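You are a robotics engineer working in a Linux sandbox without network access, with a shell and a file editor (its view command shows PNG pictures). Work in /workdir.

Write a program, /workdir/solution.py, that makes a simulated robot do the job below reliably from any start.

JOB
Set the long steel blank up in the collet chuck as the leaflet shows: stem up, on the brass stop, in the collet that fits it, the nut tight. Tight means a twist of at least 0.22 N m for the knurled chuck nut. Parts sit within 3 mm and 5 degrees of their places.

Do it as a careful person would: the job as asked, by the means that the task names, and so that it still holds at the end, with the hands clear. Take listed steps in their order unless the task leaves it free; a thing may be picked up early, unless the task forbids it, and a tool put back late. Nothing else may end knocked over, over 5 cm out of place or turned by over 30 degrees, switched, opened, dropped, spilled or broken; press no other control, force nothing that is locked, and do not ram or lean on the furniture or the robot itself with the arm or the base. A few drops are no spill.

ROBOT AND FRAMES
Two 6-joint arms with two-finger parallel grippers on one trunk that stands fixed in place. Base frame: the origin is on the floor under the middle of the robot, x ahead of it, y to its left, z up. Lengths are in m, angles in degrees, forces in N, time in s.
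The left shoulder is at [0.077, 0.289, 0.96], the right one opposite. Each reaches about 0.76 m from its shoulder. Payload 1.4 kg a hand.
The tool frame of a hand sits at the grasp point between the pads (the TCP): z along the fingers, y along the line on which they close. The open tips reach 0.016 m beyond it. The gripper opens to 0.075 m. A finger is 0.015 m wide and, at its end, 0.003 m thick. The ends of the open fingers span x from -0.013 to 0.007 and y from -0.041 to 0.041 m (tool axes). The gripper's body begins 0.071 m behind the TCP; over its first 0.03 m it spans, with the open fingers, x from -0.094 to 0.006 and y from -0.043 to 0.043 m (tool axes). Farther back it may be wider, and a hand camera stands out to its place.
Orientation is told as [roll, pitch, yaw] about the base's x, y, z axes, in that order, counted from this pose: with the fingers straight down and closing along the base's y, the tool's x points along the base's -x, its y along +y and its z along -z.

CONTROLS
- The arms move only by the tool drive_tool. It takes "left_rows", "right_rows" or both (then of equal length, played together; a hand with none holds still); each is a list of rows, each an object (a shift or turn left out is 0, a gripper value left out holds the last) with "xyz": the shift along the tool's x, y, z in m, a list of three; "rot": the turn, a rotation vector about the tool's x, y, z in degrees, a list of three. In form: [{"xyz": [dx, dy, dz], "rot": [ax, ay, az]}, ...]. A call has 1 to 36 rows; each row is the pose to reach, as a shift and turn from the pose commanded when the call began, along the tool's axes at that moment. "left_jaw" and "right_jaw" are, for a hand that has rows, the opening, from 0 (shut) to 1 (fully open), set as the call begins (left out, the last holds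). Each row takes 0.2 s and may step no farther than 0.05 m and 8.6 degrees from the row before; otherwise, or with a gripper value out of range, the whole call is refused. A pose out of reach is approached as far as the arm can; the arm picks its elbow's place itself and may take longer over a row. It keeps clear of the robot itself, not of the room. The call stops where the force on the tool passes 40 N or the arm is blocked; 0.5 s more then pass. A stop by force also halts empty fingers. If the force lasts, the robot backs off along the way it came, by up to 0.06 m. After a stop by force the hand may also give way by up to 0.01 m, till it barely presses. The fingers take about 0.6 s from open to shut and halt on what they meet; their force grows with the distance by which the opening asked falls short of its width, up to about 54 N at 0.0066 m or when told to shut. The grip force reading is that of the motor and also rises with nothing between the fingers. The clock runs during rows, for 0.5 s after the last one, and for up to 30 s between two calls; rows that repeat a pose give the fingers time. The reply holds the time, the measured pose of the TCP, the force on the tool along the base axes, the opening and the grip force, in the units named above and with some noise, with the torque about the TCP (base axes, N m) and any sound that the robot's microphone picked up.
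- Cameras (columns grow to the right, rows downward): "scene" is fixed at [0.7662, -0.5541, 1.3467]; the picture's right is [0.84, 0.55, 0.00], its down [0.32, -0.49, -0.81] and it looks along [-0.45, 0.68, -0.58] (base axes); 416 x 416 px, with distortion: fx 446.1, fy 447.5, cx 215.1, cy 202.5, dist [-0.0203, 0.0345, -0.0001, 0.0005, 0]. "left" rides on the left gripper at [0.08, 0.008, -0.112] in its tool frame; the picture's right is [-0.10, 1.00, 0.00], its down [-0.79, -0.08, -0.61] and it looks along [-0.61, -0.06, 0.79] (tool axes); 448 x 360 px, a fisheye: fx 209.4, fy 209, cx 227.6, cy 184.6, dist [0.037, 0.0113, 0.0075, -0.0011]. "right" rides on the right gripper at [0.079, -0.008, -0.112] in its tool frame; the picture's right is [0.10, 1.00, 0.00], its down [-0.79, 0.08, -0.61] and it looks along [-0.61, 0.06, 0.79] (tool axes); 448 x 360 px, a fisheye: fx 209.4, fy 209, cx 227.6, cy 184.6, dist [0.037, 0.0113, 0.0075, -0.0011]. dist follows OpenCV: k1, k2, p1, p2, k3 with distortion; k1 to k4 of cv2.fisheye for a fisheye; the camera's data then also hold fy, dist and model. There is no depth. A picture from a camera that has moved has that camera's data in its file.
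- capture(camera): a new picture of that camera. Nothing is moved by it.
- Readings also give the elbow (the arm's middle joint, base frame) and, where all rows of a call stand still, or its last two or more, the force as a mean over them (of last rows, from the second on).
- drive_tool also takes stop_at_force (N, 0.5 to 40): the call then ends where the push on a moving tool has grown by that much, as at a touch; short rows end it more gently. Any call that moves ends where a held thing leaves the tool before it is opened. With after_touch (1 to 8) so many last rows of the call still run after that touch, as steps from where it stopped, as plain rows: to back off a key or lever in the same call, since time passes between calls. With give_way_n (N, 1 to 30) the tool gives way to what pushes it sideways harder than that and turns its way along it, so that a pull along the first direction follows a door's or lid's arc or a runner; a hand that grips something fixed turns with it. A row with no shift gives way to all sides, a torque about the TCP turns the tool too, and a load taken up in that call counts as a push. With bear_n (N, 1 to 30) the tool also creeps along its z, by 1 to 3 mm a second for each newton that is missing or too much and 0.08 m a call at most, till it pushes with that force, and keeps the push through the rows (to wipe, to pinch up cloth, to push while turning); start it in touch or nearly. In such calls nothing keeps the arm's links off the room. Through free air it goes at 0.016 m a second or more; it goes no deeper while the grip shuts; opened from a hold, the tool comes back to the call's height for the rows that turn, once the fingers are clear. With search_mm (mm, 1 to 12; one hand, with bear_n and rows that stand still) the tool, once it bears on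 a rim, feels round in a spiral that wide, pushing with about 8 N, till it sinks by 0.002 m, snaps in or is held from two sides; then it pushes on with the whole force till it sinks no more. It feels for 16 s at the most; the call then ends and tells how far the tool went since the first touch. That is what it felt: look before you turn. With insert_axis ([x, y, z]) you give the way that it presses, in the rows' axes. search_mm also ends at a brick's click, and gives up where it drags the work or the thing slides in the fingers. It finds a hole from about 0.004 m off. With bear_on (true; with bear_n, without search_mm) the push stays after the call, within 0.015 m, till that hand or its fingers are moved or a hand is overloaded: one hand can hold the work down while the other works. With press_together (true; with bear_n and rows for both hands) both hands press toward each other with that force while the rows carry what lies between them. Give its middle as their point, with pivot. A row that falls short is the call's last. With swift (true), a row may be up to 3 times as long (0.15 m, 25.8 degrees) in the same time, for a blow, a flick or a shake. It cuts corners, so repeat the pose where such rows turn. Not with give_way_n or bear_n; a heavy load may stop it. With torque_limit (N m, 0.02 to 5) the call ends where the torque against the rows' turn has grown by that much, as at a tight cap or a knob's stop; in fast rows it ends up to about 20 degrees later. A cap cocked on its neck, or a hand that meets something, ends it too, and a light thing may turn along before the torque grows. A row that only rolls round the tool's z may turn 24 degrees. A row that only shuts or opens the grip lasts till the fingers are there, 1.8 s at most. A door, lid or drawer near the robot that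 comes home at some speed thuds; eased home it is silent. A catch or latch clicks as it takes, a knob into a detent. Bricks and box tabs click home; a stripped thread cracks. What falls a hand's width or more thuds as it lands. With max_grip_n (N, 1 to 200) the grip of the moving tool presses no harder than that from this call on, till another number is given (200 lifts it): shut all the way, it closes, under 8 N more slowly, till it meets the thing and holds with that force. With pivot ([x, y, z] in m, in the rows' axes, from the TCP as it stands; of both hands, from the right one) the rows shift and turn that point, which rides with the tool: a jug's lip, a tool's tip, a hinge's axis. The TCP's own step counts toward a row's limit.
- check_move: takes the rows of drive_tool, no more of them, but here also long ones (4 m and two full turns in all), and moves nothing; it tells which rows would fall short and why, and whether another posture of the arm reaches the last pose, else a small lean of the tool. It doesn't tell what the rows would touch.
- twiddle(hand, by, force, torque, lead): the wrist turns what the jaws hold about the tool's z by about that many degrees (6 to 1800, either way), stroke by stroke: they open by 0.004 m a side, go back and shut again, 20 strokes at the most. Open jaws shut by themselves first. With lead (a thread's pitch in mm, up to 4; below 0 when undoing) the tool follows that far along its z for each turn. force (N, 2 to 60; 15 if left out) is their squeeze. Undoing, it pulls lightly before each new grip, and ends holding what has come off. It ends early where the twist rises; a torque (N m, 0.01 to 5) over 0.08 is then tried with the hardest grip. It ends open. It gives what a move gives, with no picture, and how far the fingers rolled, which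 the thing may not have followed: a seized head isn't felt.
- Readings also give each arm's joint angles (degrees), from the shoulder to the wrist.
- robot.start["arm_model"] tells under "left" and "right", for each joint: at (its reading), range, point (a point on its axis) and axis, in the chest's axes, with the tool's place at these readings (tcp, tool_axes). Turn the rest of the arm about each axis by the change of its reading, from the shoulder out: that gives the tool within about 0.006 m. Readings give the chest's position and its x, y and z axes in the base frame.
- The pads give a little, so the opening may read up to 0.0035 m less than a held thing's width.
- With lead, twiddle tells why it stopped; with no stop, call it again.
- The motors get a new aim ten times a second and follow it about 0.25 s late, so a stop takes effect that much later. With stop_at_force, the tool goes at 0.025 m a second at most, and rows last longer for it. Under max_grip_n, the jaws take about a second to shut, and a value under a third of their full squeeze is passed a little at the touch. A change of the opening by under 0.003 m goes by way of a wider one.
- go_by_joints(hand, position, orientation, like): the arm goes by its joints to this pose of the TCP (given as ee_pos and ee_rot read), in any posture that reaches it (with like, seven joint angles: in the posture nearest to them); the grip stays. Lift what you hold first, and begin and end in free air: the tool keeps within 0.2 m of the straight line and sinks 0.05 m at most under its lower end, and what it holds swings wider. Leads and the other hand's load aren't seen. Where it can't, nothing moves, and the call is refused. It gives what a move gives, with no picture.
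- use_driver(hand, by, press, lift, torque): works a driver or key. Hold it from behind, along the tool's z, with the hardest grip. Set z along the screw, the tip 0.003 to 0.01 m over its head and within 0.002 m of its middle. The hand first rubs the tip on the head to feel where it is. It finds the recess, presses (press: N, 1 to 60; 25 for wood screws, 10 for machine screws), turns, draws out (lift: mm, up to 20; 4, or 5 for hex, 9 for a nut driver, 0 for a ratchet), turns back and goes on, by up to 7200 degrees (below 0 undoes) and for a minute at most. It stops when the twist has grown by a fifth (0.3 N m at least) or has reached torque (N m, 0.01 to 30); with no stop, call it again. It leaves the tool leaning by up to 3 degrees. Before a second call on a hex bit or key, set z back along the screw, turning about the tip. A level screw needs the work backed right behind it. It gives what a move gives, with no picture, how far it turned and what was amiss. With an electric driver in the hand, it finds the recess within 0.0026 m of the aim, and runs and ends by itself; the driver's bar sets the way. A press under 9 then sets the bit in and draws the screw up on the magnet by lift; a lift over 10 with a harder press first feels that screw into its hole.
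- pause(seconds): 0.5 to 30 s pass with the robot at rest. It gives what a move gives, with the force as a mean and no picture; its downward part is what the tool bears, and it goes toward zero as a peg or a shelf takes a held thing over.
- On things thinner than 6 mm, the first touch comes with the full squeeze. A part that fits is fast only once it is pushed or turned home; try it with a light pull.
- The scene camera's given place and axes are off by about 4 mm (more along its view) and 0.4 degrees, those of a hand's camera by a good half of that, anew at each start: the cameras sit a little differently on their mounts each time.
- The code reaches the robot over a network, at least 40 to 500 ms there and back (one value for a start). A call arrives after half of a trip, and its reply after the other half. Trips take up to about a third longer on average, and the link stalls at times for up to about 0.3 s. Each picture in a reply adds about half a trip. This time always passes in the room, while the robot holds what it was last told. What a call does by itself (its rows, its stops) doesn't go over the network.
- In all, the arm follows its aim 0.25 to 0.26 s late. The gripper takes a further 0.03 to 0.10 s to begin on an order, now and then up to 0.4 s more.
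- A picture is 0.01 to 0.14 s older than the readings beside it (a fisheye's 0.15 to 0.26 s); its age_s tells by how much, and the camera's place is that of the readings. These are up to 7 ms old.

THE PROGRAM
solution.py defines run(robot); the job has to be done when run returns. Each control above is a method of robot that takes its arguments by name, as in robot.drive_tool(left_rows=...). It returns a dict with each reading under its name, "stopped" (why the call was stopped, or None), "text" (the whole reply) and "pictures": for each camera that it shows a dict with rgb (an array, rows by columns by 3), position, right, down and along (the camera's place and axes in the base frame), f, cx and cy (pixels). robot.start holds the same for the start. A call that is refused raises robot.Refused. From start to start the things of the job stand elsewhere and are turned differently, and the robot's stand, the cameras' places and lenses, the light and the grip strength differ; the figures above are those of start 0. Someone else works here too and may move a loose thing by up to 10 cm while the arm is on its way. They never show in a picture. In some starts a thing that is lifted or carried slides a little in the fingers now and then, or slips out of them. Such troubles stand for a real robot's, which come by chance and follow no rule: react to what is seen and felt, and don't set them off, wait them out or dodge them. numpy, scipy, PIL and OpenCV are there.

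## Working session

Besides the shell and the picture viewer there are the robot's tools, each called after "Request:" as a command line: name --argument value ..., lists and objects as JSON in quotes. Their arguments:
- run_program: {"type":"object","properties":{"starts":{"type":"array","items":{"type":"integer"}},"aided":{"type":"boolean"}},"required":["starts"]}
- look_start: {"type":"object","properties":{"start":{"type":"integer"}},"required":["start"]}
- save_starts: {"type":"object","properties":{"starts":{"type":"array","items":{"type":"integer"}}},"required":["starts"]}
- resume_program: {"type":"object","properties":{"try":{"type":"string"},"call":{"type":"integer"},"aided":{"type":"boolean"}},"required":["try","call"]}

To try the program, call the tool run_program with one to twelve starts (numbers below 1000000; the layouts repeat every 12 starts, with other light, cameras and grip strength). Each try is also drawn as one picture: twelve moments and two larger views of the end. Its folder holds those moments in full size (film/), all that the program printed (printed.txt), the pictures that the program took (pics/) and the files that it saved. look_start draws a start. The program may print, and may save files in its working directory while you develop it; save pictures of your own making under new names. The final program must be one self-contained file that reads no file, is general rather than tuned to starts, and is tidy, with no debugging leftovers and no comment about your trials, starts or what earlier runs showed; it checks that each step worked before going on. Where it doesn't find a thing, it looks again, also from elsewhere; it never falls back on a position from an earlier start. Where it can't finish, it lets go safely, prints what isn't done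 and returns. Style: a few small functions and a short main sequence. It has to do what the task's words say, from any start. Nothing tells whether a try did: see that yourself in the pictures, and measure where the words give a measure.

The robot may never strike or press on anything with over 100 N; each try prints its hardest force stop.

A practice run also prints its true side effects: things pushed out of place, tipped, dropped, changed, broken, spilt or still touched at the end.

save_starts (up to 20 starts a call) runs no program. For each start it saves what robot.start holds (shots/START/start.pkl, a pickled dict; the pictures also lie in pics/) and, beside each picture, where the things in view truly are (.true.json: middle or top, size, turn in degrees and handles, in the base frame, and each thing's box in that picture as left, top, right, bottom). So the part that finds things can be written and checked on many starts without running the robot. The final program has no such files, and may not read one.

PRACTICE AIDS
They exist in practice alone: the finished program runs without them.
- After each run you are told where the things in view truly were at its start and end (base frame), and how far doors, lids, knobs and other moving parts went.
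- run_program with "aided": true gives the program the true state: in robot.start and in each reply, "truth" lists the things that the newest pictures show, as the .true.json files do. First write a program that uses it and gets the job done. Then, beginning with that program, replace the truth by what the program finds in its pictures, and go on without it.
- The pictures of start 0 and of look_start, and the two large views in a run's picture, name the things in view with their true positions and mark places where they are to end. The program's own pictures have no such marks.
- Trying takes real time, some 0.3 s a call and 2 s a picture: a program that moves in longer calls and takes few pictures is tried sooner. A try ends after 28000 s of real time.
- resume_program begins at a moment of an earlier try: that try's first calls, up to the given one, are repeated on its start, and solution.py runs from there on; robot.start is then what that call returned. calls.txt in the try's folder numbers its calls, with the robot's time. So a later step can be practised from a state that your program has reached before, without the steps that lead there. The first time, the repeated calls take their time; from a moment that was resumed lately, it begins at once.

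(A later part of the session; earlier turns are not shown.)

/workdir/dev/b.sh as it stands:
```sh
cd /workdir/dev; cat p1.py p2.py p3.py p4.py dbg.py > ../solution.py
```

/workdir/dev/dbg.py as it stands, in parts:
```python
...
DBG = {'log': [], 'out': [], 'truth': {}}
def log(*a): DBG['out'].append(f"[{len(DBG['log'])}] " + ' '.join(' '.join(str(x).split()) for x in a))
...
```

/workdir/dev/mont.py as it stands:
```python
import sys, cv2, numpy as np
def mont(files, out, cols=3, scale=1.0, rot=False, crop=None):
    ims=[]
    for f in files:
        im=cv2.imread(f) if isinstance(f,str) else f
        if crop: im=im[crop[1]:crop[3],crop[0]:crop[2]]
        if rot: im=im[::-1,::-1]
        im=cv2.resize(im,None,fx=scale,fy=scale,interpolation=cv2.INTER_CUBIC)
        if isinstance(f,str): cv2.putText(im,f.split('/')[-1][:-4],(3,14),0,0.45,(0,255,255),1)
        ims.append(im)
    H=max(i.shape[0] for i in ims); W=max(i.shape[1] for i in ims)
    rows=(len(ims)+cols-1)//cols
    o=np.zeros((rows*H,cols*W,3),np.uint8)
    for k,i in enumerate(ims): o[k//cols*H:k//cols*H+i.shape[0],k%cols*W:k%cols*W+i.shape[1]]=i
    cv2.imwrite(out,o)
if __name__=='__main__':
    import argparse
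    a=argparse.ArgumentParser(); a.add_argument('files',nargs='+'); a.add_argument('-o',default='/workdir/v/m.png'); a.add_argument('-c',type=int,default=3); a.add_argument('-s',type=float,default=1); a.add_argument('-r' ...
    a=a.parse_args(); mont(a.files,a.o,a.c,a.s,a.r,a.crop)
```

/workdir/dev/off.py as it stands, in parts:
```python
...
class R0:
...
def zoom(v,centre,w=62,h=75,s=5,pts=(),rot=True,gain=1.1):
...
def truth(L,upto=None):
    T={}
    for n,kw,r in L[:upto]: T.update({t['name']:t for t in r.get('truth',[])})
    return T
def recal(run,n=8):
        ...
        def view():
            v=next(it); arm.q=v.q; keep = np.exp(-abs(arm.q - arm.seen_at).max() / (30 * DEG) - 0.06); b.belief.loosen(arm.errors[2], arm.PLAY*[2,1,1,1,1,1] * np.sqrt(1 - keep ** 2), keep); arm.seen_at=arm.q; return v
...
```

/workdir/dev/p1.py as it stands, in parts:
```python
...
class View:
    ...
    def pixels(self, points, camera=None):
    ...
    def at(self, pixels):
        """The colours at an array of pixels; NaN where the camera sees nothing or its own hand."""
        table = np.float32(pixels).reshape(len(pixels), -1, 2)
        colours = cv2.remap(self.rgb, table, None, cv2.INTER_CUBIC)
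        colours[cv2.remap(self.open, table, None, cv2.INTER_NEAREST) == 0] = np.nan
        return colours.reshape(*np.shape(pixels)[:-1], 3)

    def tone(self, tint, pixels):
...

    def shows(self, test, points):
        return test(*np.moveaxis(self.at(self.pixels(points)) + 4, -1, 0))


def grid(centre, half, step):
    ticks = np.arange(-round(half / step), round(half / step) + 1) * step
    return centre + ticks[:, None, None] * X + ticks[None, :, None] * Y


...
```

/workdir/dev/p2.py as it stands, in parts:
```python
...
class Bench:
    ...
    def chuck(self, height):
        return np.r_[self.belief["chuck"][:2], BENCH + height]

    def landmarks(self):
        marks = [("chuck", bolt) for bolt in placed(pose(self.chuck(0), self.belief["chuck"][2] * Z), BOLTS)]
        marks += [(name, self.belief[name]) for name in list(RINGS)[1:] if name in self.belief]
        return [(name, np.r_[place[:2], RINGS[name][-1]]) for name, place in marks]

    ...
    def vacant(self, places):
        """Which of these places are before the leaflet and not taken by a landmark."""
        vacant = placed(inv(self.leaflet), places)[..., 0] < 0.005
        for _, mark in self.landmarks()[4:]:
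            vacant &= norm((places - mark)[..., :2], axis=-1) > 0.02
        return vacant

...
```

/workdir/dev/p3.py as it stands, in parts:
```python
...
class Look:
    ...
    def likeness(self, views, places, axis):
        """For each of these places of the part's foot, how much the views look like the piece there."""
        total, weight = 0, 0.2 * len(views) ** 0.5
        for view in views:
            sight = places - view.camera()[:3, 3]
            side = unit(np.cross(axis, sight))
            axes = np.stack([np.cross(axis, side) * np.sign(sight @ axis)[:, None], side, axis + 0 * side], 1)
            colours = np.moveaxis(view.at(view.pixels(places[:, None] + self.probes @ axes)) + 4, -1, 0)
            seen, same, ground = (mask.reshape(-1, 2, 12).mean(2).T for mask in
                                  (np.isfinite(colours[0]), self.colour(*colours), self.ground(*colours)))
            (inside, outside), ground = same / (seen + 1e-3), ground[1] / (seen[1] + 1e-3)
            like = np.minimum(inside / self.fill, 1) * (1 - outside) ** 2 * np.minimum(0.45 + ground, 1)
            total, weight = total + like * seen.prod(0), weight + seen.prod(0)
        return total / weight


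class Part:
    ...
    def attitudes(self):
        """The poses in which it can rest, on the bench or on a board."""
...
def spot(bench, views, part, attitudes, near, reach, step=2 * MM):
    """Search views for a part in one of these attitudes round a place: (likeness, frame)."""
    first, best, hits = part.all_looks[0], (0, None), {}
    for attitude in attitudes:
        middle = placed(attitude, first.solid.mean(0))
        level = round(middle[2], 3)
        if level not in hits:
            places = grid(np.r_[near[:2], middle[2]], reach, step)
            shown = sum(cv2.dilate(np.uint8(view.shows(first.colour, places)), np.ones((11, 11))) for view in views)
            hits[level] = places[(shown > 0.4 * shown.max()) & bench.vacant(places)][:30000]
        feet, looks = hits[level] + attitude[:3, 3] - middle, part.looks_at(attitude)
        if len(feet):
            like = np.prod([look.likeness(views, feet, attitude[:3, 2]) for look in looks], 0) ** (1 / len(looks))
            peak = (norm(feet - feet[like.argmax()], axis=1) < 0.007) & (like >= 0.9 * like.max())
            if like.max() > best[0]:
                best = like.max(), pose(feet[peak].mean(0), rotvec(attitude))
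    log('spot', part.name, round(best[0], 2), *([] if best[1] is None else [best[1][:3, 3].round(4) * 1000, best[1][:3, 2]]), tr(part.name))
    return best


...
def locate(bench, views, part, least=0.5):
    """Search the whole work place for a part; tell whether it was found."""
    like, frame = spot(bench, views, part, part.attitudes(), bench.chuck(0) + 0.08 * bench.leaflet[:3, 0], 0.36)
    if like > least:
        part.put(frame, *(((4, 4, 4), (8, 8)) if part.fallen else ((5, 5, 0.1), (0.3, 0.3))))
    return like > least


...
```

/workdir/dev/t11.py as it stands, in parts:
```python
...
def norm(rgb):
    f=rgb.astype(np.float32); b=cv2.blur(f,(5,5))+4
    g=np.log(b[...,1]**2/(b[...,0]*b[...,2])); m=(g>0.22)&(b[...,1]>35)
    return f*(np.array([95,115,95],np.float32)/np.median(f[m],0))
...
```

```bash
cd /workdir && cat dev/p4.py; cat dev/dbg.py; cat dev/off.py; cat dev/t18.py
```

```text
# ---------------------------------------------------------------- taking a part

PAD, SQUEEZE = 0.009, 40


def use(bench, arm):
    """Make an arm the working one."""
    if arm is not bench.arm:
        park(bench, bench.arm)
        bench.arm = arm
    if not arm.calibrated:
        if not sight_chuck(bench, arm, bench.chuck(0.012)):
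            bench.arms.remove(arm)
            raise Trouble(f"the {arm.side} hand does not see the chuck")
        calibrate(bench, arm)


def grip_at(height, yaw, lean):
    """The pose of the TCP, in a part's frame, with the pads at this height."""
    return hand_pose(height * Z, yaw * DEG, lean * DEG) @ pose(-PAD * Z)


def backed(tcp):
    """The pose from which the hand comes to a grip."""
    return pose(0.018 * Z) @ tcp @ pose(-0.03 * Z)


def effort(bench, arm, poses, width, but):
    """How awkward it is to work through these poses."""
    total = 0
    for tcp in poses:
        total += strain(bench, arm, tcp, width, but) if total < np.inf else 0
    return total + norm(arm.readings_at(poses[0])[4:]) ** 2 / 4 if total < np.inf else total


def plan_seating(bench, arm, part, grip):
    """The best pose of a part, held with this grip, where it is let go in the chuck: (effort, frame)."""
    frames = [pose(bench.chuck(part.drop), turn * DEG * Z) for turn in range(0, 360, 10)]
    return min(((effort(bench, arm, [frame @ grip, pose(0.07 * Z) @ frame @ grip], 2 * part.radius + 0.012, ["nose"]), frame)
                for frame in frames), key=lambda option: option[0])


def grips(part):
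    """The poses in which the hand could hold a part, the fingertips clear of what it rests on."""
    frame = part.frame()
    lying = frame[2, 2] < 0.7
    level = np.arctan2(frame[2, 1], frame[2, 0]) / DEG
    for yaw in (level, level + 180) if lying else range(0, 360, 10):
        for lean in range(-75, 76, 5) if lying else range(-20, 56, 5):
            tcp = frame @ grip_at(part.grip, yaw, lean)
            spare = placed(tcp, FINGER[1:3])[:, 2].min() - placed(frame, part.grip * Z)[2] + part.radius
            yield pose(max(0, 0.002 - spare) * lying * Z) @ tcp, lean


def plan_grip(bench, part):
    """The arm and the grip, in the part's frame, that serve best both to take the part and to seat it."""
    options, width = [], 2 * part.radius + 0.018
    for arm in bench.arms:
        seating = {}
        for tcp, lean in grips(part):
            taking = effort(bench, arm, [tcp, backed(tcp), pose(0.025 * Z) @ tcp], width, [part.name])
            if taking < np.inf:
                if lean not in seating:
                    seating[lean] = plan_seating(bench, arm, part, grip_at(part.grip, 0, lean))[0] + abs(lean) / 15
                options.append((taking + seating[lean] + (arm is not bench.arm), arm, inv(part.frame()) @ tcp, lean, taking))
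    best = min(options, key=lambda option: option[0], default=[np.inf])
    if best[0] == np.inf:
        raise Trouble(f"the {part.name} is out of reach")
    log('plan', part.name, best[1].side, best[3], np.array(best[::4]), best[1].readings_at(part.frame() @ best[2]) / DEG)
    return best[1], best[2], width


def watch(bench, arm, part):
    """Look at a part that rests somewhere; it must still be there."""
    view = bench.look(arm)
    like, frame = spot(bench, [view], part, [part.frame()], placed(part.frame(), part.looks[0].solid.mean(0)), 0.012, 1.5 * MM)
    if like > 0.3 and norm(frame[:3, 3] - part.foot()) > 0.004:
        part.put(frame, part.doubt[:3] / MM, part.doubt[3:5] / DEG)
    if like < 0.15 or fit(bench, view, part) < 0.22:
        raise Lost(f"the {part.name} is not where it was")


def settle(arm, miss, tolerance, tries=5):
    """Shift the hand until miss(), the way that it has still to go, is short enough."""
    for attempt in range(tries):
        way = miss()
        log('   miss', way * 1000)
        if norm(way * [1, 1, 0.5]) < tolerance * (1 + attempt / 4):
            return
        arm.drive(arm.line(pose(way * (0.7 if attempt else 1)) @ arm.tcp(), 0.003), stop_at_force=12)
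    if norm(miss()) > 4 * tolerance:
        raise Trouble("the hand does not come to its place")


def pick(bench, part):
    arm, grip, width = plan_grip(bench, part)

    def miss():
        watch(bench, arm, part)
        return (part.frame() @ grip - arm.tcp())[:3, 3]

    use(bench, arm)
    travel(bench, arm, backed(part.frame() @ grip), width)
    for short in (0.015, 0):
        watch(bench, arm, part)
        arm.drive(arm.line(part.frame() @ grip @ pose(-short * Z), 0.005), stop_at_force=12)
    settle(arm, miss, 1.1 * MM)
    arm.drive([arm.tcp()] * 2, 0, max_grip_n=SQUEEZE)
    log('width', arm.width * 1000)
    if abs(arm.width + 0.001 - 2 * part.radius) > 0.003:
        arm.drive([arm.tcp()] * 2, width)
        raise Lost(f"the fingers did not get the {part.name}")
    held, part.home = inv(arm.tcp()) @ part.frame(), arm.tcp()
    held = pose(placed(held, part.grip * Z) * [1, 0, 1], np.arctan2(held[0, 2], held[2, 2]) * Y) @ pose(-part.grip * Z)
    part.put(arm.tcp() @ held, (0.6, 0.2, 0.8), (0.3, 3 if part.fallen else 0.7), arm)
    arm.held = part
    arm.drive(arm.line(pose(0.025 * Z) @ arm.tcp(), 0.005))
    return arm


# ---------------------------------------------------------------- seating a part

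def track(bench, arm, part):
    """Look how a part sits in the fingers."""
    view = bench.look(arm)
    bench.belief.put(part.name, np.zeros(6), part.doubt)
    fit(bench, view, part)


def insert(bench, arm, part):
    """Carry a part to the chuck and lower it into place."""
    def miss(height):
        track(bench, arm, part)
        return bench.chuck(height) - part.foot()

    def lower(height):
        goal = pose((height - part.drop) * Z) @ pose(bench.chuck(part.drop), rotvec(frame)) @ inv(part.frame()) @ arm.tcp()
        stopped = arm.drive(arm.line(goal, 0.004), stop_at_force=9)
        log('lower', stopped, (part.foot() - bench.chuck(0)) * 1000, arm.force)

    grip = inv(part.frame()) @ arm.tcp()
    frame = plan_seating(bench, arm, part, grip)[1]
    top = max(post[3] for post in bench.posts["nose"]) - BENCH
    travel(bench, arm, pose((top + 0.02 - part.drop) * Z) @ frame @ grip)
    track(bench, arm, part)
    lower(part.rim + 0.007)
    for attempt in range(4):
        settle(arm, lambda: miss(part.rim + 0.005), (0.6 if part.name in ("blank", "nut") else 1) * MM)
        stopped = arm.drive(arm.line(pose(bench.chuck(part.drop - 0.001) - part.foot()) @ arm.tcp(), 0.003), stop_at_force=7)
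        log('insert', stopped, (part.foot() - bench.chuck(0)) * 1000, arm.force)
        if part.foot()[2] < BENCH + part.drop + 0.005:
            return
    raise Trouble(f"the {part.name} does not go in")


def inspect(bench, arm, part):
    """Look at a part in the chuck; tell how high its foot is there."""
    view = bench.look(arm)
    part.put(pose(bench.chuck(part.seat)), (0.3, 0.3, 4), (1, 1))
    fit(bench, view, part)
    return part.foot()[2] - BENCH


def seat(bench, part):
    """Bring a part into the chuck, wherever it is and whatever becomes of it on the way."""
    lost = part.anchor is None
    for _ in range(7):
        if lost:
            hunt(bench, part)
        try:
            arm = pick(bench, part)
            insert(bench, arm, part)
        except Lost as trouble:
            print(trouble)
            log('LOST', trouble)
            lost = True
            continue
        arm.let_go()
        arm.drive(arm.line(backed(arm.tcp()), 0.008))
        inspect(bench, arm, part)
        log_truth()
        bench.loose.remove(part)
        bench.posts["nose"].append((*bench.chuck(0)[:2], part.radius, BENCH + part.seat + part.length))
        return
    raise Trouble(f"the {part.name} could not be brought to the chuck")


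# ---------------------------------------------------------------- the nut

PITCH, TWIST, TIGHT_AT, STEP = 1.5 * MM, 0.4, 0.064, 6


def plan_stroke(bench, nut):
    """The arm that turns the nut best, and the yaws of the hand through a stroke."""
    options = []
    for arm in bench.arms:
        cost = [effort(bench, arm, [pose(bench.chuck(height)) @ grip_at(nut.grip, yaw, 0) for height in (TIGHT_AT, 0.095)],
                       0.054, ["nose"]) for yaw in range(0, 360, STEP)] * 2
        options += [(max(cost[first:first + count]) + 40 / count + 0.5 * (arm is not bench.arm), arm,
                     STEP * np.arange(first, first + count)[::-1]) for first in range(360 // STEP) for count in range(5, 26)]
    best = min(options, key=lambda option: option[0])
    if best[0] == np.inf:
        raise Trouble("no hand reaches the nut from above")
    log('stroke plan', best[1].side, best[0], best[2][[0, -1]])
    return best[1:]


def tighten(bench, nut):
    """Screw the nut down stroke by stroke until it holds the twist."""
    def at(yaw):
        return pose(bench.chuck(level + (yaw - yaws[0]) / 360 * PITCH)) @ grip_at(nut.grip, yaw, 0)

    arm, yaws = plan_stroke(bench, nut)
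    level, turned = nut.seat, 0
    use(bench, arm)
    travel(bench, arm, pose(0.027 * Z) @ at(yaws[0]), 0.054)
    bench.look(arm)
    arm.drive(arm.line(at(yaws[0]), 0.005), stop_at_force=12)
    while turned < 6 * 360:
        level = inspect(bench, arm, nut)
        arm.drive([at(yaws[0])] * 2, 0, max_grip_n=SQUEEZE)
        stopped = arm.drive([at(yaw) for yaw in yaws[1:]], torque_limit=TWIST)
        stroke = -rotvec(arm.tcp() @ inv(at(yaws[0])))[2] / DEG
        turned += stroke
        log('stroke', stroke, turned, arm.torque, arm.force)
        twists = []
        if stopped:
            for _ in range(6):
                arm.drive([arm.tcp() @ pose(turn=2 * DEG * Z)] * 2)
                twists.append(arm.torque[2])
            log('twists', twists)
            stroke = -rotvec(arm.tcp() @ inv(at(yaws[0])))[2] / DEG
        arm.drive([arm.tcp()], 0.054)
        arm.drive([at(yaw) for yaw in np.linspace(yaws[0] - stroke, yaws[0], int(abs(stroke) / 7) + 2)[1:]])
        if twists and np.median(twists[-3:]) > TWIST - 0.05:
            level = inspect(bench, arm, nut)
            print('tight', round(turned), round(level * 1000, 1), twists)
            arm.drive(arm.line(pose(0.027 * Z) @ arm.tcp(), 0.008))
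            return
    raise Trouble("the nut does not come tight")


def run(robot):
    bench = Bench(robot)
    survey(bench)
    parts = list(bench.loose)
    for part in parts:
        seat(bench, part)
    tighten(bench, parts[-1])
    park(bench, bench.arm)


# ---- development wrapper
import pickle as _pickle, time as _time, traceback as _tb
np.set_printoptions(suppress=True, linewidth=220, precision=2)
DBG = {'log': [], 'out': [], 'truth': {}}
def log(*a): DBG['out'].append(f"[{len(DBG['log'])}] " + ' '.join(' '.join(str(x).split()) for x in a))
class _Rec:
    def __init__(s, robot):
        s.robot, s.start, s.Refused = robot, robot.start, robot.Refused
        DBG['truth'].update({t['name']: t for t in robot.start.get('truth', [])})
    def __getattr__(s, name):
        def call(**kw):
            r = getattr(s.robot, name)(**kw)
            DBG['log'].append([name, kw, r])
            DBG['truth'].update({t['name']: t for t in r.get('truth', [])})
            extra = [l for l in r['text'].split('\n') if not l.startswith(('left', 'right', 'chest', 'clock', 'taken'))]
            if r['stopped'] or extra: log('   !', name, r['stopped'], extra)
            return r
        return call
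_register = Bench.register
def _reg(self, view, seen):
    px = view.pixels(list(seen.values())); P = lambda: view.pixels(np.array([p for _, p in self.landmarks()])[list(seen)])
    a = norm(P() - px, axis=1); t = view.hand(); _register(self, view, seen); d = view.hand()
    DBG['log'][-1][2]['seen'] = ([self.landmarks()[i][0] for i in seen], list(seen), px)
    log('  reg', view.arm.side[0], ''.join(map(str, seen)), a.max().round(1), norm(P() - px, axis=1).max().round(1), ((d[:3, 3] - t[:3, 3]) * 1000).round(1))
Bench.register = _reg
_look = Bench.look
def _lk(self, arm):
    v = _look(self, arm); DBG['log'][-1][2]['est'] = dict(q=v.q, width=v.width, hand=v.hand(), mount=arm.mount(), chuck=self.belief['chuck'], belief=(self.belief.mean.copy(), self.belief.cov.copy(), dict(self.belief.slots)))
    return v
Bench.look = _lk
TN = {'stop': 'depth stop', 'collet': 'red-ringed collet', 'blank': 'long steel blank', 'nut': 'knurled chuck nut'}
def tr(n):
    t = DBG['truth'].get(TN[n]); return t and f"{n}:{np.round(np.array(t['centre']) * 1000)} tilt {t['tilt']} yaw {t['yaw']}"
def log_truth(): log('truth', *[tr(n) for n in TN])
def note_fit(view, part, found, points, share):
    f = part.frame(); DBG['log'][-1][2].setdefault('fits', []).append((part.name, f, found, view.pixels(placed(f, points)), view.pixels(placed(f, part.length / 2 * Z)), share))
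    log('  fit', part.name, round(share, 2), 'mid', (placed(f, part.length / 2 * Z) * 1000).round(1), 'axis', (f[:2, 2] / DEG).round(1), 'd', (part.belief[part.name][:5] / [MM, MM, MM, DEG, DEG]).round(1), 'swell', part.belief['swell'].round(1), tr(part.name))
_run = run
def run(robot):
    DBG.update(log=[], out=[], truth={}); t = _time.process_time()
    try: _run(_Rec(robot))
    except Exception as e: DBG['out'].append(_tb.format_exc()); print('CRASH', repr(e)[:200])
    log('cpu', _time.process_time() - t)
    open('out.txt', 'w').write('\n'.join(DBG['out']) + '\n')
    _pickle.dump((robot.start, DBG['log']), open('log.pkl', 'wb'))
import sys,pickle,os,glob; sys.path.insert(0,'/workdir'); sys.path.insert(0,'/workdir/dev')
from solution import *
import solution as S
from mont import mont
class R0:
    def __init__(s,start): s.start=start
def load(run):
    start,L=pickle.load(open(glob.glob(f'/workdir/runs/{run}/log.pkl')[0],'rb'))
    b=Bench(R0(start)); V=[]
    for i,(name,kw,r) in enumerate(L):
        if name=='capture':
            c=kw['camera']; arm={'left':b.arms[0],'right':b.arms[1]}.get(c)
            v=View(r['pictures'][c],arm); v.i=i+1; v.r=r; v.name=c; V.append(v)
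        elif 'left_ee_pos' in r:
            for a in b.arms: a.note(r)
    return b,V,L
def restore(b,v):
    m,c,s=v.r['est']['belief']; b.belief.mean,b.belief.cov,b.belief.slots=m.copy(),c.copy(),dict(s)
def bgr(x): return np.ascontiguousarray(np.clip(np.nan_to_num(x),0,255).astype(np.uint8)[...,::-1])
def zoom(v,centre,w=62,h=75,s=5,pts=(),rot=True,gain=1.1):
    c=(v.pixels(centre) if len(centre)==3 else np.array(centre)).round().astype(int)
    im=cv2.copyMakeBorder(bgr(v.rgb*gain),300,300,300,300,0)[300+c[1]-h:300+c[1]+h,300+c[0]-w:300+c[0]+w]
    im=cv2.resize(im,None,fx=s,fy=s,interpolation=cv2.INTER_CUBIC)
    cols=[(0,255,255),(255,0,255),(0,255,0),(255,128,0)]
    for k,P in enumerate(pts):
        P=np.asarray(P)
        for p in (v.pixels(P) if P.shape[-1]==3 else P):
            q=(p-c+[w,h]+.5)*s-.5; cv2.circle(im,(int(round(q[0])),int(round(q[1]))),1,cols[k%4],-1)
    return np.ascontiguousarray(im[::-1,::-1]) if rot else im
TN={'stop':'depth stop','collet':'red-ringed collet','blank':'long steel blank','nut':'knurled chuck nut'}
def truth(L,upto=None):
    T={}
    for n,kw,r in L[:upto]: T.update({t['name']:t for t in r.get('truth',[])})
    return T
def recal(run,n=8):
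    b,V,L=load(run); scene=V[0]; near=next(chuck_candidates([scene])); b.leaflet=find_leaflet([scene],near); S.DBG['log']=[[0,0,{}]]
    for k in range(1,len(V),8):
        W=V[k:k+8]; arm=W[0].arm
        if k>n or arm.calibrated or len(W)<8: break
        it=iter(W)
        def view():
            v=next(it); arm.q=v.q; keep = np.exp(-abs(arm.q - arm.seen_at).max() / (30 * DEG) - 0.06); b.belief.loosen(arm.errors[2], arm.PLAY*[2,1,1,1,1,1] * np.sqrt(1 - keep ** 2), keep); arm.seen_at=arm.q; return v
        arm.view=view; t=S.travel; S.travel=lambda *a:None; va=S.vantage; S.vantage=lambda *a:1
        S.sight_chuck(b,arm,near); S.calibrate(b,arm); S.travel=t; S.vantage=va
    return b,V,L
from off import *
import time
for run in ('009_start3','009_start4','010_start11'):
    b,V,L=recal(run); S.DBG['out']=[]; t=time.time(); b.arm=b.arms[0]
    for part in b.loose: locate(b,b.views,part)
    b.posts=find_posts(b); print(run,len(b.posts['hoses']),time.time()-t)
    for part in b.loose:
        try: plan_grip(b,part)
        except Trouble as e: print(e)
    nut=b.loose[3]; b.loose=[]; plan_stroke(b,nut)
    print('\n'.join(S.DBG['out']),time.time()-t)
```

```bash
cd /workdir && cat > dev/t19.py <<'E'
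from off import *
import time
for run in ('009_start3','009_start4','010_start11','014_start6','009_start10','011_start8'):
    b,V,L=recal(run); S.DBG['out']=[]; t=time.time(); b.arm=b.arms[0]; S.DBG['truth']=truth(L,25)
    print(run,len(b.views))
    for part in b.loose: locate(b,b.views,part)
    print('\n'.join(S.DBG['out']),time.time()-t)
E
sh dev/b.sh; python dev/t19.py; ls runs | tail -20
```

```text
009_start3 8
[1] spot stop 0.69 [698.5 -35.8 720. ] [0. 0. 1.] stop:[690. -39. 735.] tilt 0 yaw 109.0
[1] spot collet 0.9 [410.3 147.5 720. ] [0. 0. 1.] collet:[408. 145. 738.] tilt 0 yaw -157.0
[1] spot blank 0.41 [389.3 8.5 730. ] [0. 0. 1.] blank:[593. -19. 772.] tilt 0 yaw -45.0
[1] spot nut 0.92 [503.2 88.7 720. ] [0. 0. 1.] nut:[503. 86. 733.] tilt 0 yaw 49.0 0.8152291774749756
009_start4 8
[1] spot stop 0.88 [577.8 99.7 720. ] [0. 0. 1.] stop:[571. 103. 735.] tilt 0 yaw 8.0
[1] spot collet 0.93 [574.7 179.6 720. ] [0. 0. 1.] collet:[568. 183. 738.] tilt 0 yaw 120.0
[1] spot blank 0.81 [631.9 -32.1 730. ] [0. 0. 1.] blank:[624. -27. 772.] tilt 0 yaw -106.0
[1] spot nut 0.84 [443. 181.5 720. ] [0. 0. 1.] nut:[433. 183. 738.] tilt 16 yaw 116.0 0.8559942245483398
010_start11 8
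[1] spot stop 0.93 [480.7 141.2 720. ] [0. 0. 1.] stop:[487. 136. 735.] tilt 0 yaw -63.0
[1] spot collet 0.93 [554.1 162.4 720. ] [0. 0. 1.] collet:[561. 156. 738.] tilt 0 yaw -172.0
[1] spot blank 0.86 [649.8 -78.7 730. ] [0. 0. 1.] blank:[654. -87. 772.] tilt 0 yaw -84.0
[1] spot nut 0.92 [594.8 46.7 720. ] [0. 0. 1.] nut:[604. 38. 733.] tilt 0 yaw -17.0 0.880805253982544
014_start6 8
[1] spot stop 0.93 [410.3 441.6 720. ] [0. 0. 1.] stop:[423. 444. 735.] tilt 0 yaw 109.0
[1] spot collet 0.93 [414.7 237.1 720. ] [0. 0. 1.] collet:[427. 238. 738.] tilt 0 yaw -17.0
[1] spot blank 0.81 [559.6 369. 730. ] [0. 0. 1.] blank:[573. 371. 772.] tilt 0 yaw -38.0
[1] spot nut 0.76 [255.4 356.9 720. ] [0. 0. 1.] nut:[266. 356. 733.] tilt 0 yaw -50.0 0.8519303798675537
009_start10 8
[1] spot stop 0.88 [438.4 167.9 720. ] [0. 0. 1.] stop:[430. 167. 735.] tilt 0 yaw -132.0
[1] spot collet 0.81 [485.5 204.9 720. ] [0. 0. 1.] collet:[479. 205. 738.] tilt 0 yaw -130.0
[1] spot blank 0.78 [573.3 57. 730. ] [0. 0. 1.] blank:[563. 55. 772.] tilt 0 yaw -25.0
[1] spot nut 0.86 [684.8 -20.7 720. ] [0. 0. 1.] nut:[679. -24. 733.] tilt 0 yaw -113.0 0.7720413208007812
011_start8 8
[1] spot stop 0.9 [338. 68. 720.] [0. 0. 1.] stop:[338. 73. 735.] tilt 0 yaw 33.0
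[1] spot collet 0.83 [633.1 21.4 720. ] [0. 0. 1.] collet:[634. 27. 738.] tilt 0 yaw -115.0
[1] spot blank 0.73 [566. -24.4 730. ] [0. 0. 1.] blank:[563. -18. 772.] tilt 0 yaw -48.0
[1] spot nut 0.89 [499.3 125.4 720. ] [0. 0. 1.] nut:[506. 132. 733.] tilt 0 yaw 42.0 0.8003926277160645
004_start7
005_start7
008_start10
008_start11
008_start3
008_start4
008_start6
008_start8
009_start10
009_start3
009_start4
009_start6
010_start11
011_start10
011_start8
012_start10
013_start22
013_start6
014_start6
015_start6
```

```bash
cd /workdir && cat > dev/t20.py <<'E'
from off import *
import time
b,V,L=recal('009_start3'); S.DBG['out']=[]; t=time.time(); b.arm=b.arms[0]; S.DBG['truth']=truth(L,25)
part=b.loose[2]
print(spot(b,b.views,part,part.attitudes(),np.array([.598,-.017]),0.02)); print(S.DBG['out'])
first=part.all_looks[0]
places=grid(np.r_[(b.chuck(0) + 0.08 * b.leaflet[:3, 0])[:2],.805],.36,.002)
sh=[cv2.dilate(np.uint8(view.shows(first.colour, places)), np.ones((11, 11))) for view in b.views]
shown=sum(sh); print(shown.max(), ((shown>.4*shown.max())&b.vacant(places)).sum(), ((shown>=2)&b.vacant(places)).sum())
i=np.unravel_index(norm(places[...,:2]-[.598,-.017],axis=2).argmin(),shown.shape); print([s[i] for s in sh], b.vacant(places)[i], b.landmarks())
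cv2.imwrite('v/m.png',mont([zoom(v,np.array([.598,-.017,.78]),s=3) for v in b.views],4))
E
python dev/t20.py; cat dev/mont.py; cat dev/fits.py
```

```text
(np.float64(0.7254453442851295), array([[ 1.  ,  0.  ,  0.  ,  0.6 ],
       [ 0.  ,  1.  ,  0.  , -0.02],
       [ 0.  ,  0.  ,  1.  ,  0.73],
       [ 0.  ,  0.  ,  0.  ,  1.  ]]))
['[1] spot blank 0.73 [597.7 -17. 730. ] [0. 0. 1.] blank:[593. -19. 772.] tilt 0 yaw -45.0']
8 10513 28417
[np.uint8(0), np.uint8(0), np.uint8(0), np.uint8(1), np.uint8(0), np.uint8(1), np.uint8(1), np.uint8(0)] True [('chuck', array([0.45, 0.01, 0.73])), ('chuck', array([0.39, 0.06, 0.73])), ('chuck', array([0.35, 0.02, 0.73])), ('chuck', array([ 0.41, -0.04,  0.73])), ('blue ring', array([0.36, 0.2 , 0.77])), ('collet seat', array([0.33, 0.16, 0.74])), ('stop seat', array([ 0.56, -0.06,  0.73]))]
import sys, cv2, numpy as np
def mont(files, out, cols=3, scale=1.0, rot=False, crop=None):
    ims=[]
    for f in files:
        im=cv2.imread(f) if isinstance(f,str) else f
        if crop: im=im[crop[1]:crop[3],crop[0]:crop[2]]
        if rot: im=im[::-1,::-1]
        im=cv2.resize(im,None,fx=scale,fy=scale,interpolation=cv2.INTER_CUBIC)
        if isinstance(f,str): cv2.putText(im,f.split('/')[-1][:-4],(3,14),0,0.45,(0,255,255),1)
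        ims.append(im)
    H=max(i.shape[0] for i in ims); W=max(i.shape[1] for i in ims)
    rows=(len(ims)+cols-1)//cols
    o=np.zeros((rows*H,cols*W,3),np.uint8)
    for k,i in enumerate(ims): o[k//cols*H:k//cols*H+i.shape[0],k%cols*W:k%cols*W+i.shape[1]]=i
    cv2.imwrite(out,o)
if __name__=='__main__':
    import argparse
    a=argparse.ArgumentParser(); a.add_argument('files',nargs='+'); a.add_argument('-o',default='/workdir/v/m.png'); a.add_argument('-c',type=int,default=3); a.add_argument('-s',type=float,default=1); a.add_argument('-r',action='store_true'); a.add_argument('--crop',type=int,nargs=4)
    a=a.parse_args(); mont(a.files,a.o,a.c,a.s,a.r,a.crop)
# montage of the fits of a run: fits.py RUN [first [last [half-size [cols [step]]]]]
from off import *
a=[int(x) for x in sys.argv[2:]]; lo,hi,h,cols,st=a+[0,9999,50,6,1][len(a):]
b,V,L=load(sys.argv[1]); tiles=[]; c=None
for v in V:
    if not lo<=v.i<=hi or v.arm is None: continue
    F=v.r.get('fits',[])
    if F: c=F[-1][4]
    elif c is None and lo==0: continue
    elif 'est' in v.r: restore(b,v); c=v.pixels(b.chuck(.08),v.r['est']['hand']@v.r['est']['mount'])
    else: continue
    t=zoom(v,np.clip(c,0,440),h,h,min(8,950/h/cols),pts=[F[-1][2],F[-1][3]] if F else [],gain=1.3); cv2.putText(t,f"{v.i}"+(f" {F[-1][5]:.2f}" if F else ''),(2,14),0,.5,(0,255,255)); tiles.append(t)
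mont(tiles[::st],'/workdir/v/m.png',cols,1)Traceback (most recent call last):
  File "/workdir/dev/t20.py", line 11, in <module>
    cv2.imwrite('v/m.png',mont([zoom(v,np.array([.598,-.017,.78]),s=3) for v in b.views],4))
                          ~~~~^^^^^^^^^^^^^^^^^^^^^^^^^^^^^^^^^^^^^^^^^^^^^^^^^^^^^^^^^^^^^
  File "/workdir/dev/mont.py", line 15, in mont
    cv2.imwrite(out,o)
    ~~~~~~~~~~~^^^^^^^
cv2.error: OpenCV(4.12.0) :-1: error: (-5:Bad argument) in function 'imwrite'
> Overload resolution failed:
>  - Expected 'filename' to be a str or path-like object
>  - Expected 'filename' to be a str or path-like object
```

```bash
cd /workdir && python - <<'E'
import re
p=open('dev/p1.py').read()
p=p.replace('''    def shows(self, test, points):
        return test(*np.moveaxis(self.at(self.pixels(points)) + 4, -1, 0))
''','''    def colours(self, points):
        return np.moveaxis(self.at(self.pixels(points)) + 4, -1, 0)

    def shows(self, test, points):
        return test(*self.colours(points))
''')
open('dev/p1.py','w').write(p)
p=open('dev/p3.py').read()
p=p.replace('''            shown = sum(cv2.dilate(np.uint8(view.shows(first.colour, places)), np.ones((11, 11))) for view in views)
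            hits[level] = places[(shown > 0.4 * shown.max()) & bench.vacant(places)][:30000]
''','''            votes = sum(cv2.dilate(np.uint8(first.colour(*colours)), np.ones((11, 11))) - 0.5 * np.isfinite(colours[0])
                        for colours in (view.colours(places) for view in views))
            hits[level] = places[(votes > 0) & bench.vacant(places)][:32000]
''')
p=p.replace("colours = np.moveaxis(view.at(view.pixels(places[:, None] + self.probes @ axes)) + 4, -1, 0)","colours = view.colours(places[:, None] + self.probes @ axes)")
p=p.replace("    log('spot', part.name, round(best[0], 2),","    log('spot', part.name, round(best[0], 2), [len(h) for h in hits.values()],")
open('dev/p3.py','w').write(p)
E
sh dev/b.sh; python dev/t19.py; python dev/t18.py
```

```text
009_start3 8
[1] spot stop 0.69 [3406] [698.5 -35.8 720. ] [0. 0. 1.] stop:[690. -39. 735.] tilt 0 yaw 109.0
[1] spot collet 0.9 [2067] [410.3 147.5 720. ] [0. 0. 1.] collet:[408. 145. 738.] tilt 0 yaw -157.0
[1] spot blank 0.74 [32000] [599.6 -17.7 730. ] [0. 0. 1.] blank:[593. -19. 772.] tilt 0 yaw -45.0
[1] spot nut 0.92 [22627] [503.2 88.7 720. ] [0. 0. 1.] nut:[503. 86. 733.] tilt 0 yaw 49.0 1.6408612728118896
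009_start4 8
[1] spot stop 0.88 [1445] [577.8 99.7 720. ] [0. 0. 1.] stop:[571. 103. 735.] tilt 0 yaw 8.0
[1] spot collet 0.93 [1761] [574.7 179.6 720. ] [0. 0. 1.] collet:[568. 183. 738.] tilt 0 yaw 120.0
[1] spot blank 0.81 [24764] [631.9 -32.1 730. ] [0. 0. 1.] blank:[624. -27. 772.] tilt 0 yaw -106.0
[1] spot nut 0.84 [21892] [443. 181.5 720. ] [0. 0. 1.] nut:[433. 183. 738.] tilt 16 yaw 116.0 1.330240249633789
010_start11 8
[1] spot stop 0.93 [1204] [480.7 141.2 720. ] [0. 0. 1.] stop:[487. 136. 735.] tilt 0 yaw -63.0
[1] spot collet 0.93 [1753] [554.1 162.4 720. ] [0. 0. 1.] collet:[561. 156. 738.] tilt 0 yaw -172.0
[1] spot blank 0.86 [29189] [649.8 -78.7 730. ] [0. 0. 1.] blank:[654. -87. 772.] tilt 0 yaw -84.0
[1] spot nut 0.92 [21770] [594.8 46.7 720. ] [0. 0. 1.] nut:[604. 38. 733.] tilt 0 yaw -17.0 1.4660258293151855
014_start6 8
[1] spot stop 0.93 [1505] [410.3 441.6 720. ] [0. 0. 1.] stop:[423. 444. 735.] tilt 0 yaw 109.0
[1] spot collet 0.93 [2051] [414.7 237.1 720. ] [0. 0. 1.] collet:[427. 238. 738.] tilt 0 yaw -17.0
[1] spot blank 0.48 [32000] [541.6 365.5 730. ] [0. 0. 1.] blank:[573. 371. 772.] tilt 0 yaw -38.0
[1] spot nut 0.76 [32000] [255.4 356.9 720. ] [0. 0. 1.] nut:[266. 356. 733.] tilt 0 yaw -50.0 1.8333044052124023
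009_start10 8
[1] spot stop 0.88 [1296] [438.4 167.9 720. ] [0. 0. 1.] stop:[430. 167. 735.] tilt 0 yaw -132.0
[1] spot collet 0.81 [2370] [485.5 204.9 720. ] [0. 0. 1.] collet:[479. 205. 738.] tilt 0 yaw -130.0
[1] spot blank 0.78 [32000] [573.3 57. 730. ] [0. 0. 1.] blank:[563. 55. 772.] tilt 0 yaw -25.0
[1] spot nut 0.86 [22509] [684.8 -20.7 720. ] [0. 0. 1.] nut:[679. -24. 733.] tilt 0 yaw -113.0 1.4873545169830322
011_start8 8
[1] spot stop 0.9 [1721] [338. 68. 720.] [0. 0. 1.] stop:[338. 73. 735.] tilt 0 yaw 33.0
[1] spot collet 0.83 [2589] [633.1 21.4 720. ] [0. 0. 1.] collet:[634. 27. 738.] tilt 0 yaw -115.0
[1] spot blank 0.73 [32000] [566. -24.4 730. ] [0. 0. 1.] blank:[563. -18. 772.] tilt 0 yaw -48.0
[1] spot nut 0.89 [21856] [499.3 125.4 720. ] [0. 0. 1.] nut:[506. 132. 733.] tilt 0 yaw 42.0 1.6570079326629639
009_start3 33 1.6015465259552002
[1] spot stop 0.69 [3406] [698.5 -35.8 720. ] [0. 0. 1.] None
[1] spot collet 0.9 [2067] [410.3 147.5 720. ] [0. 0. 1.] None
[1] spot blank 0.74 [32000] [599.6 -17.7 730. ] [0. 0. 1.] None
[1] spot nut 0.92 [22627] [503.2 88.7 720. ] [0. 0. 1.] None
[1] plan stop right 50 [5.24 0.91] [22.92 82.87 32.69 13.47 -2.27 -1.88]
[1] plan collet left 0 [0.09 0. ] [-23.78 46.87 89.7 42.74 -1.03 4.02]
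[1] plan blank left 35 [2.33 0. ] [-31.21 69.64 41.7 32.61 -0.75 1.36]
[1] plan nut left 0 [0.21 0.13] [-29.52 73.74 40.18 65.3 -1.03 -40.24]
[1] stroke plan left 1.9458308013555912 [390 246] 6.135075807571411
009_start4 38 1.386500597000122
[1] spot stop 0.88 [1445] [577.8 99.7 720. ] [0. 0. 1.] None
[1] spot collet 0.93 [1761] [574.7 179.6 720. ] [0. 0. 1.] None
[1] spot blank 0.81 [24764] [631.9 -32.1 730. ] [0. 0. 1.] None
[1] spot nut 0.84 [21892] [443. 181.5 720. ] [0. 0. 1.] None
[1] plan stop left 20 [1.33 0. ] [-21.51 69.99 46.8 45.03 1.52 -0.31]
[1] plan collet left 15 [1. 0.] [-13.56 67.2 49.85 49.81 1.94 1.7 ]
[1] plan blank left 45 [3. 0.] [-30.44 72.12 42.48 22.1 1.23 -1.38]
[1] plan nut left 5 [0.52 0.15] [-19.66 48.17 91.4 38.21 -1.51 -31.99]
[1] stroke plan left 1.9677547877103205 [414 270] 5.094267845153809
010_start11 35 1.5785033702850342
[1] spot stop 0.93 [1204] [480.7 141.2 720. ] [0. 0. 1.] None
[1] spot collet 0.93 [1753] [554.1 162.4 720. ] [0. 0. 1.] None
[1] spot blank 0.86 [29189] [649.8 -78.7 730. ] [0. 0. 1.] None
[1] spot nut 0.92 [21770] [594.8 46.7 720. ] [0. 0. 1.] None
[1] plan stop left 5 [2.15 1.82] [-18.24 55.4 74.7 44.56 2.65 49.82]
[1] plan collet left 10 [0.67 0. ] [-15.93 68.21 47.06 52.63 -1.87 -2.32]
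[1] plan blank right 35 [3.43 0.1 ] [20.63 72.33 36.33 35.39 -0.37 -0.52]
[1] plan nut left 25 [1.83 0.16] [-25.31 76.48 35.81 40.55 -3.2 -2.54]
[1] stroke plan left 1.948152045005325 [402 258] 5.590213775634766
```

```bash
cd /workdir && python - <<'E'
p=open('dev/p1.py').read()
p=p.replace('''        table = np.float32(pixels).reshape(len(pixels), -1, 2)
        colours = cv2.remap(self.rgb, table, None, cv2.INTER_CUBIC)
        colours[cv2.remap(self.open, table, None, cv2.INTER_NEAREST) == 0] = np.nan
        return colours.reshape(*np.shape(pixels)[:-1], 3)
''','''        table = np.resize(np.float32(pixels), (pixels.size // 512 + 1, 256, 2))
        colours = cv2.remap(self.rgb, table, None, cv2.INTER_CUBIC)
        colours[cv2.remap(self.open, table, None, cv2.INTER_NEAREST) == 0] = np.nan
        return np.resize(colours, (*pixels.shape[:-1], 3))
''')
open('dev/p1.py','w').write(p)
p=open('dev/p3.py').read()
p=p.replace("[:32000]","")
open('dev/p3.py','w').write(p)
E
sh dev/b.sh; python dev/t19.py | grep blank
```

```text
[1] spot blank 0.74 [32161] [599.6 -17.7 730. ] [0. 0. 1.] blank:[593. -19. 772.] tilt 0 yaw -45.0
[1] spot blank 0.81 [24764] [631.9 -32.1 730. ] [0. 0. 1.] blank:[624. -27. 772.] tilt 0 yaw -106.0
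[1] spot blank 0.86 [29189] [649.8 -78.7 730. ] [0. 0. 1.] blank:[654. -87. 772.] tilt 0 yaw -84.0
[1] spot blank 0.81 [35416] [559.6 369. 730. ] [0. 0. 1.] blank:[573. 371. 772.] tilt 0 yaw -38.0
[1] spot blank 0.78 [32504] [573.3 57. 730. ] [0. 0. 1.] blank:[563. 55. 772.] tilt 0 yaw -25.0
[1] spot blank 0.73 [33191] [566. -24.4 730. ] [0. 0. 1.] blank:[563. -18. 772.] tilt 0 yaw -48.0
```

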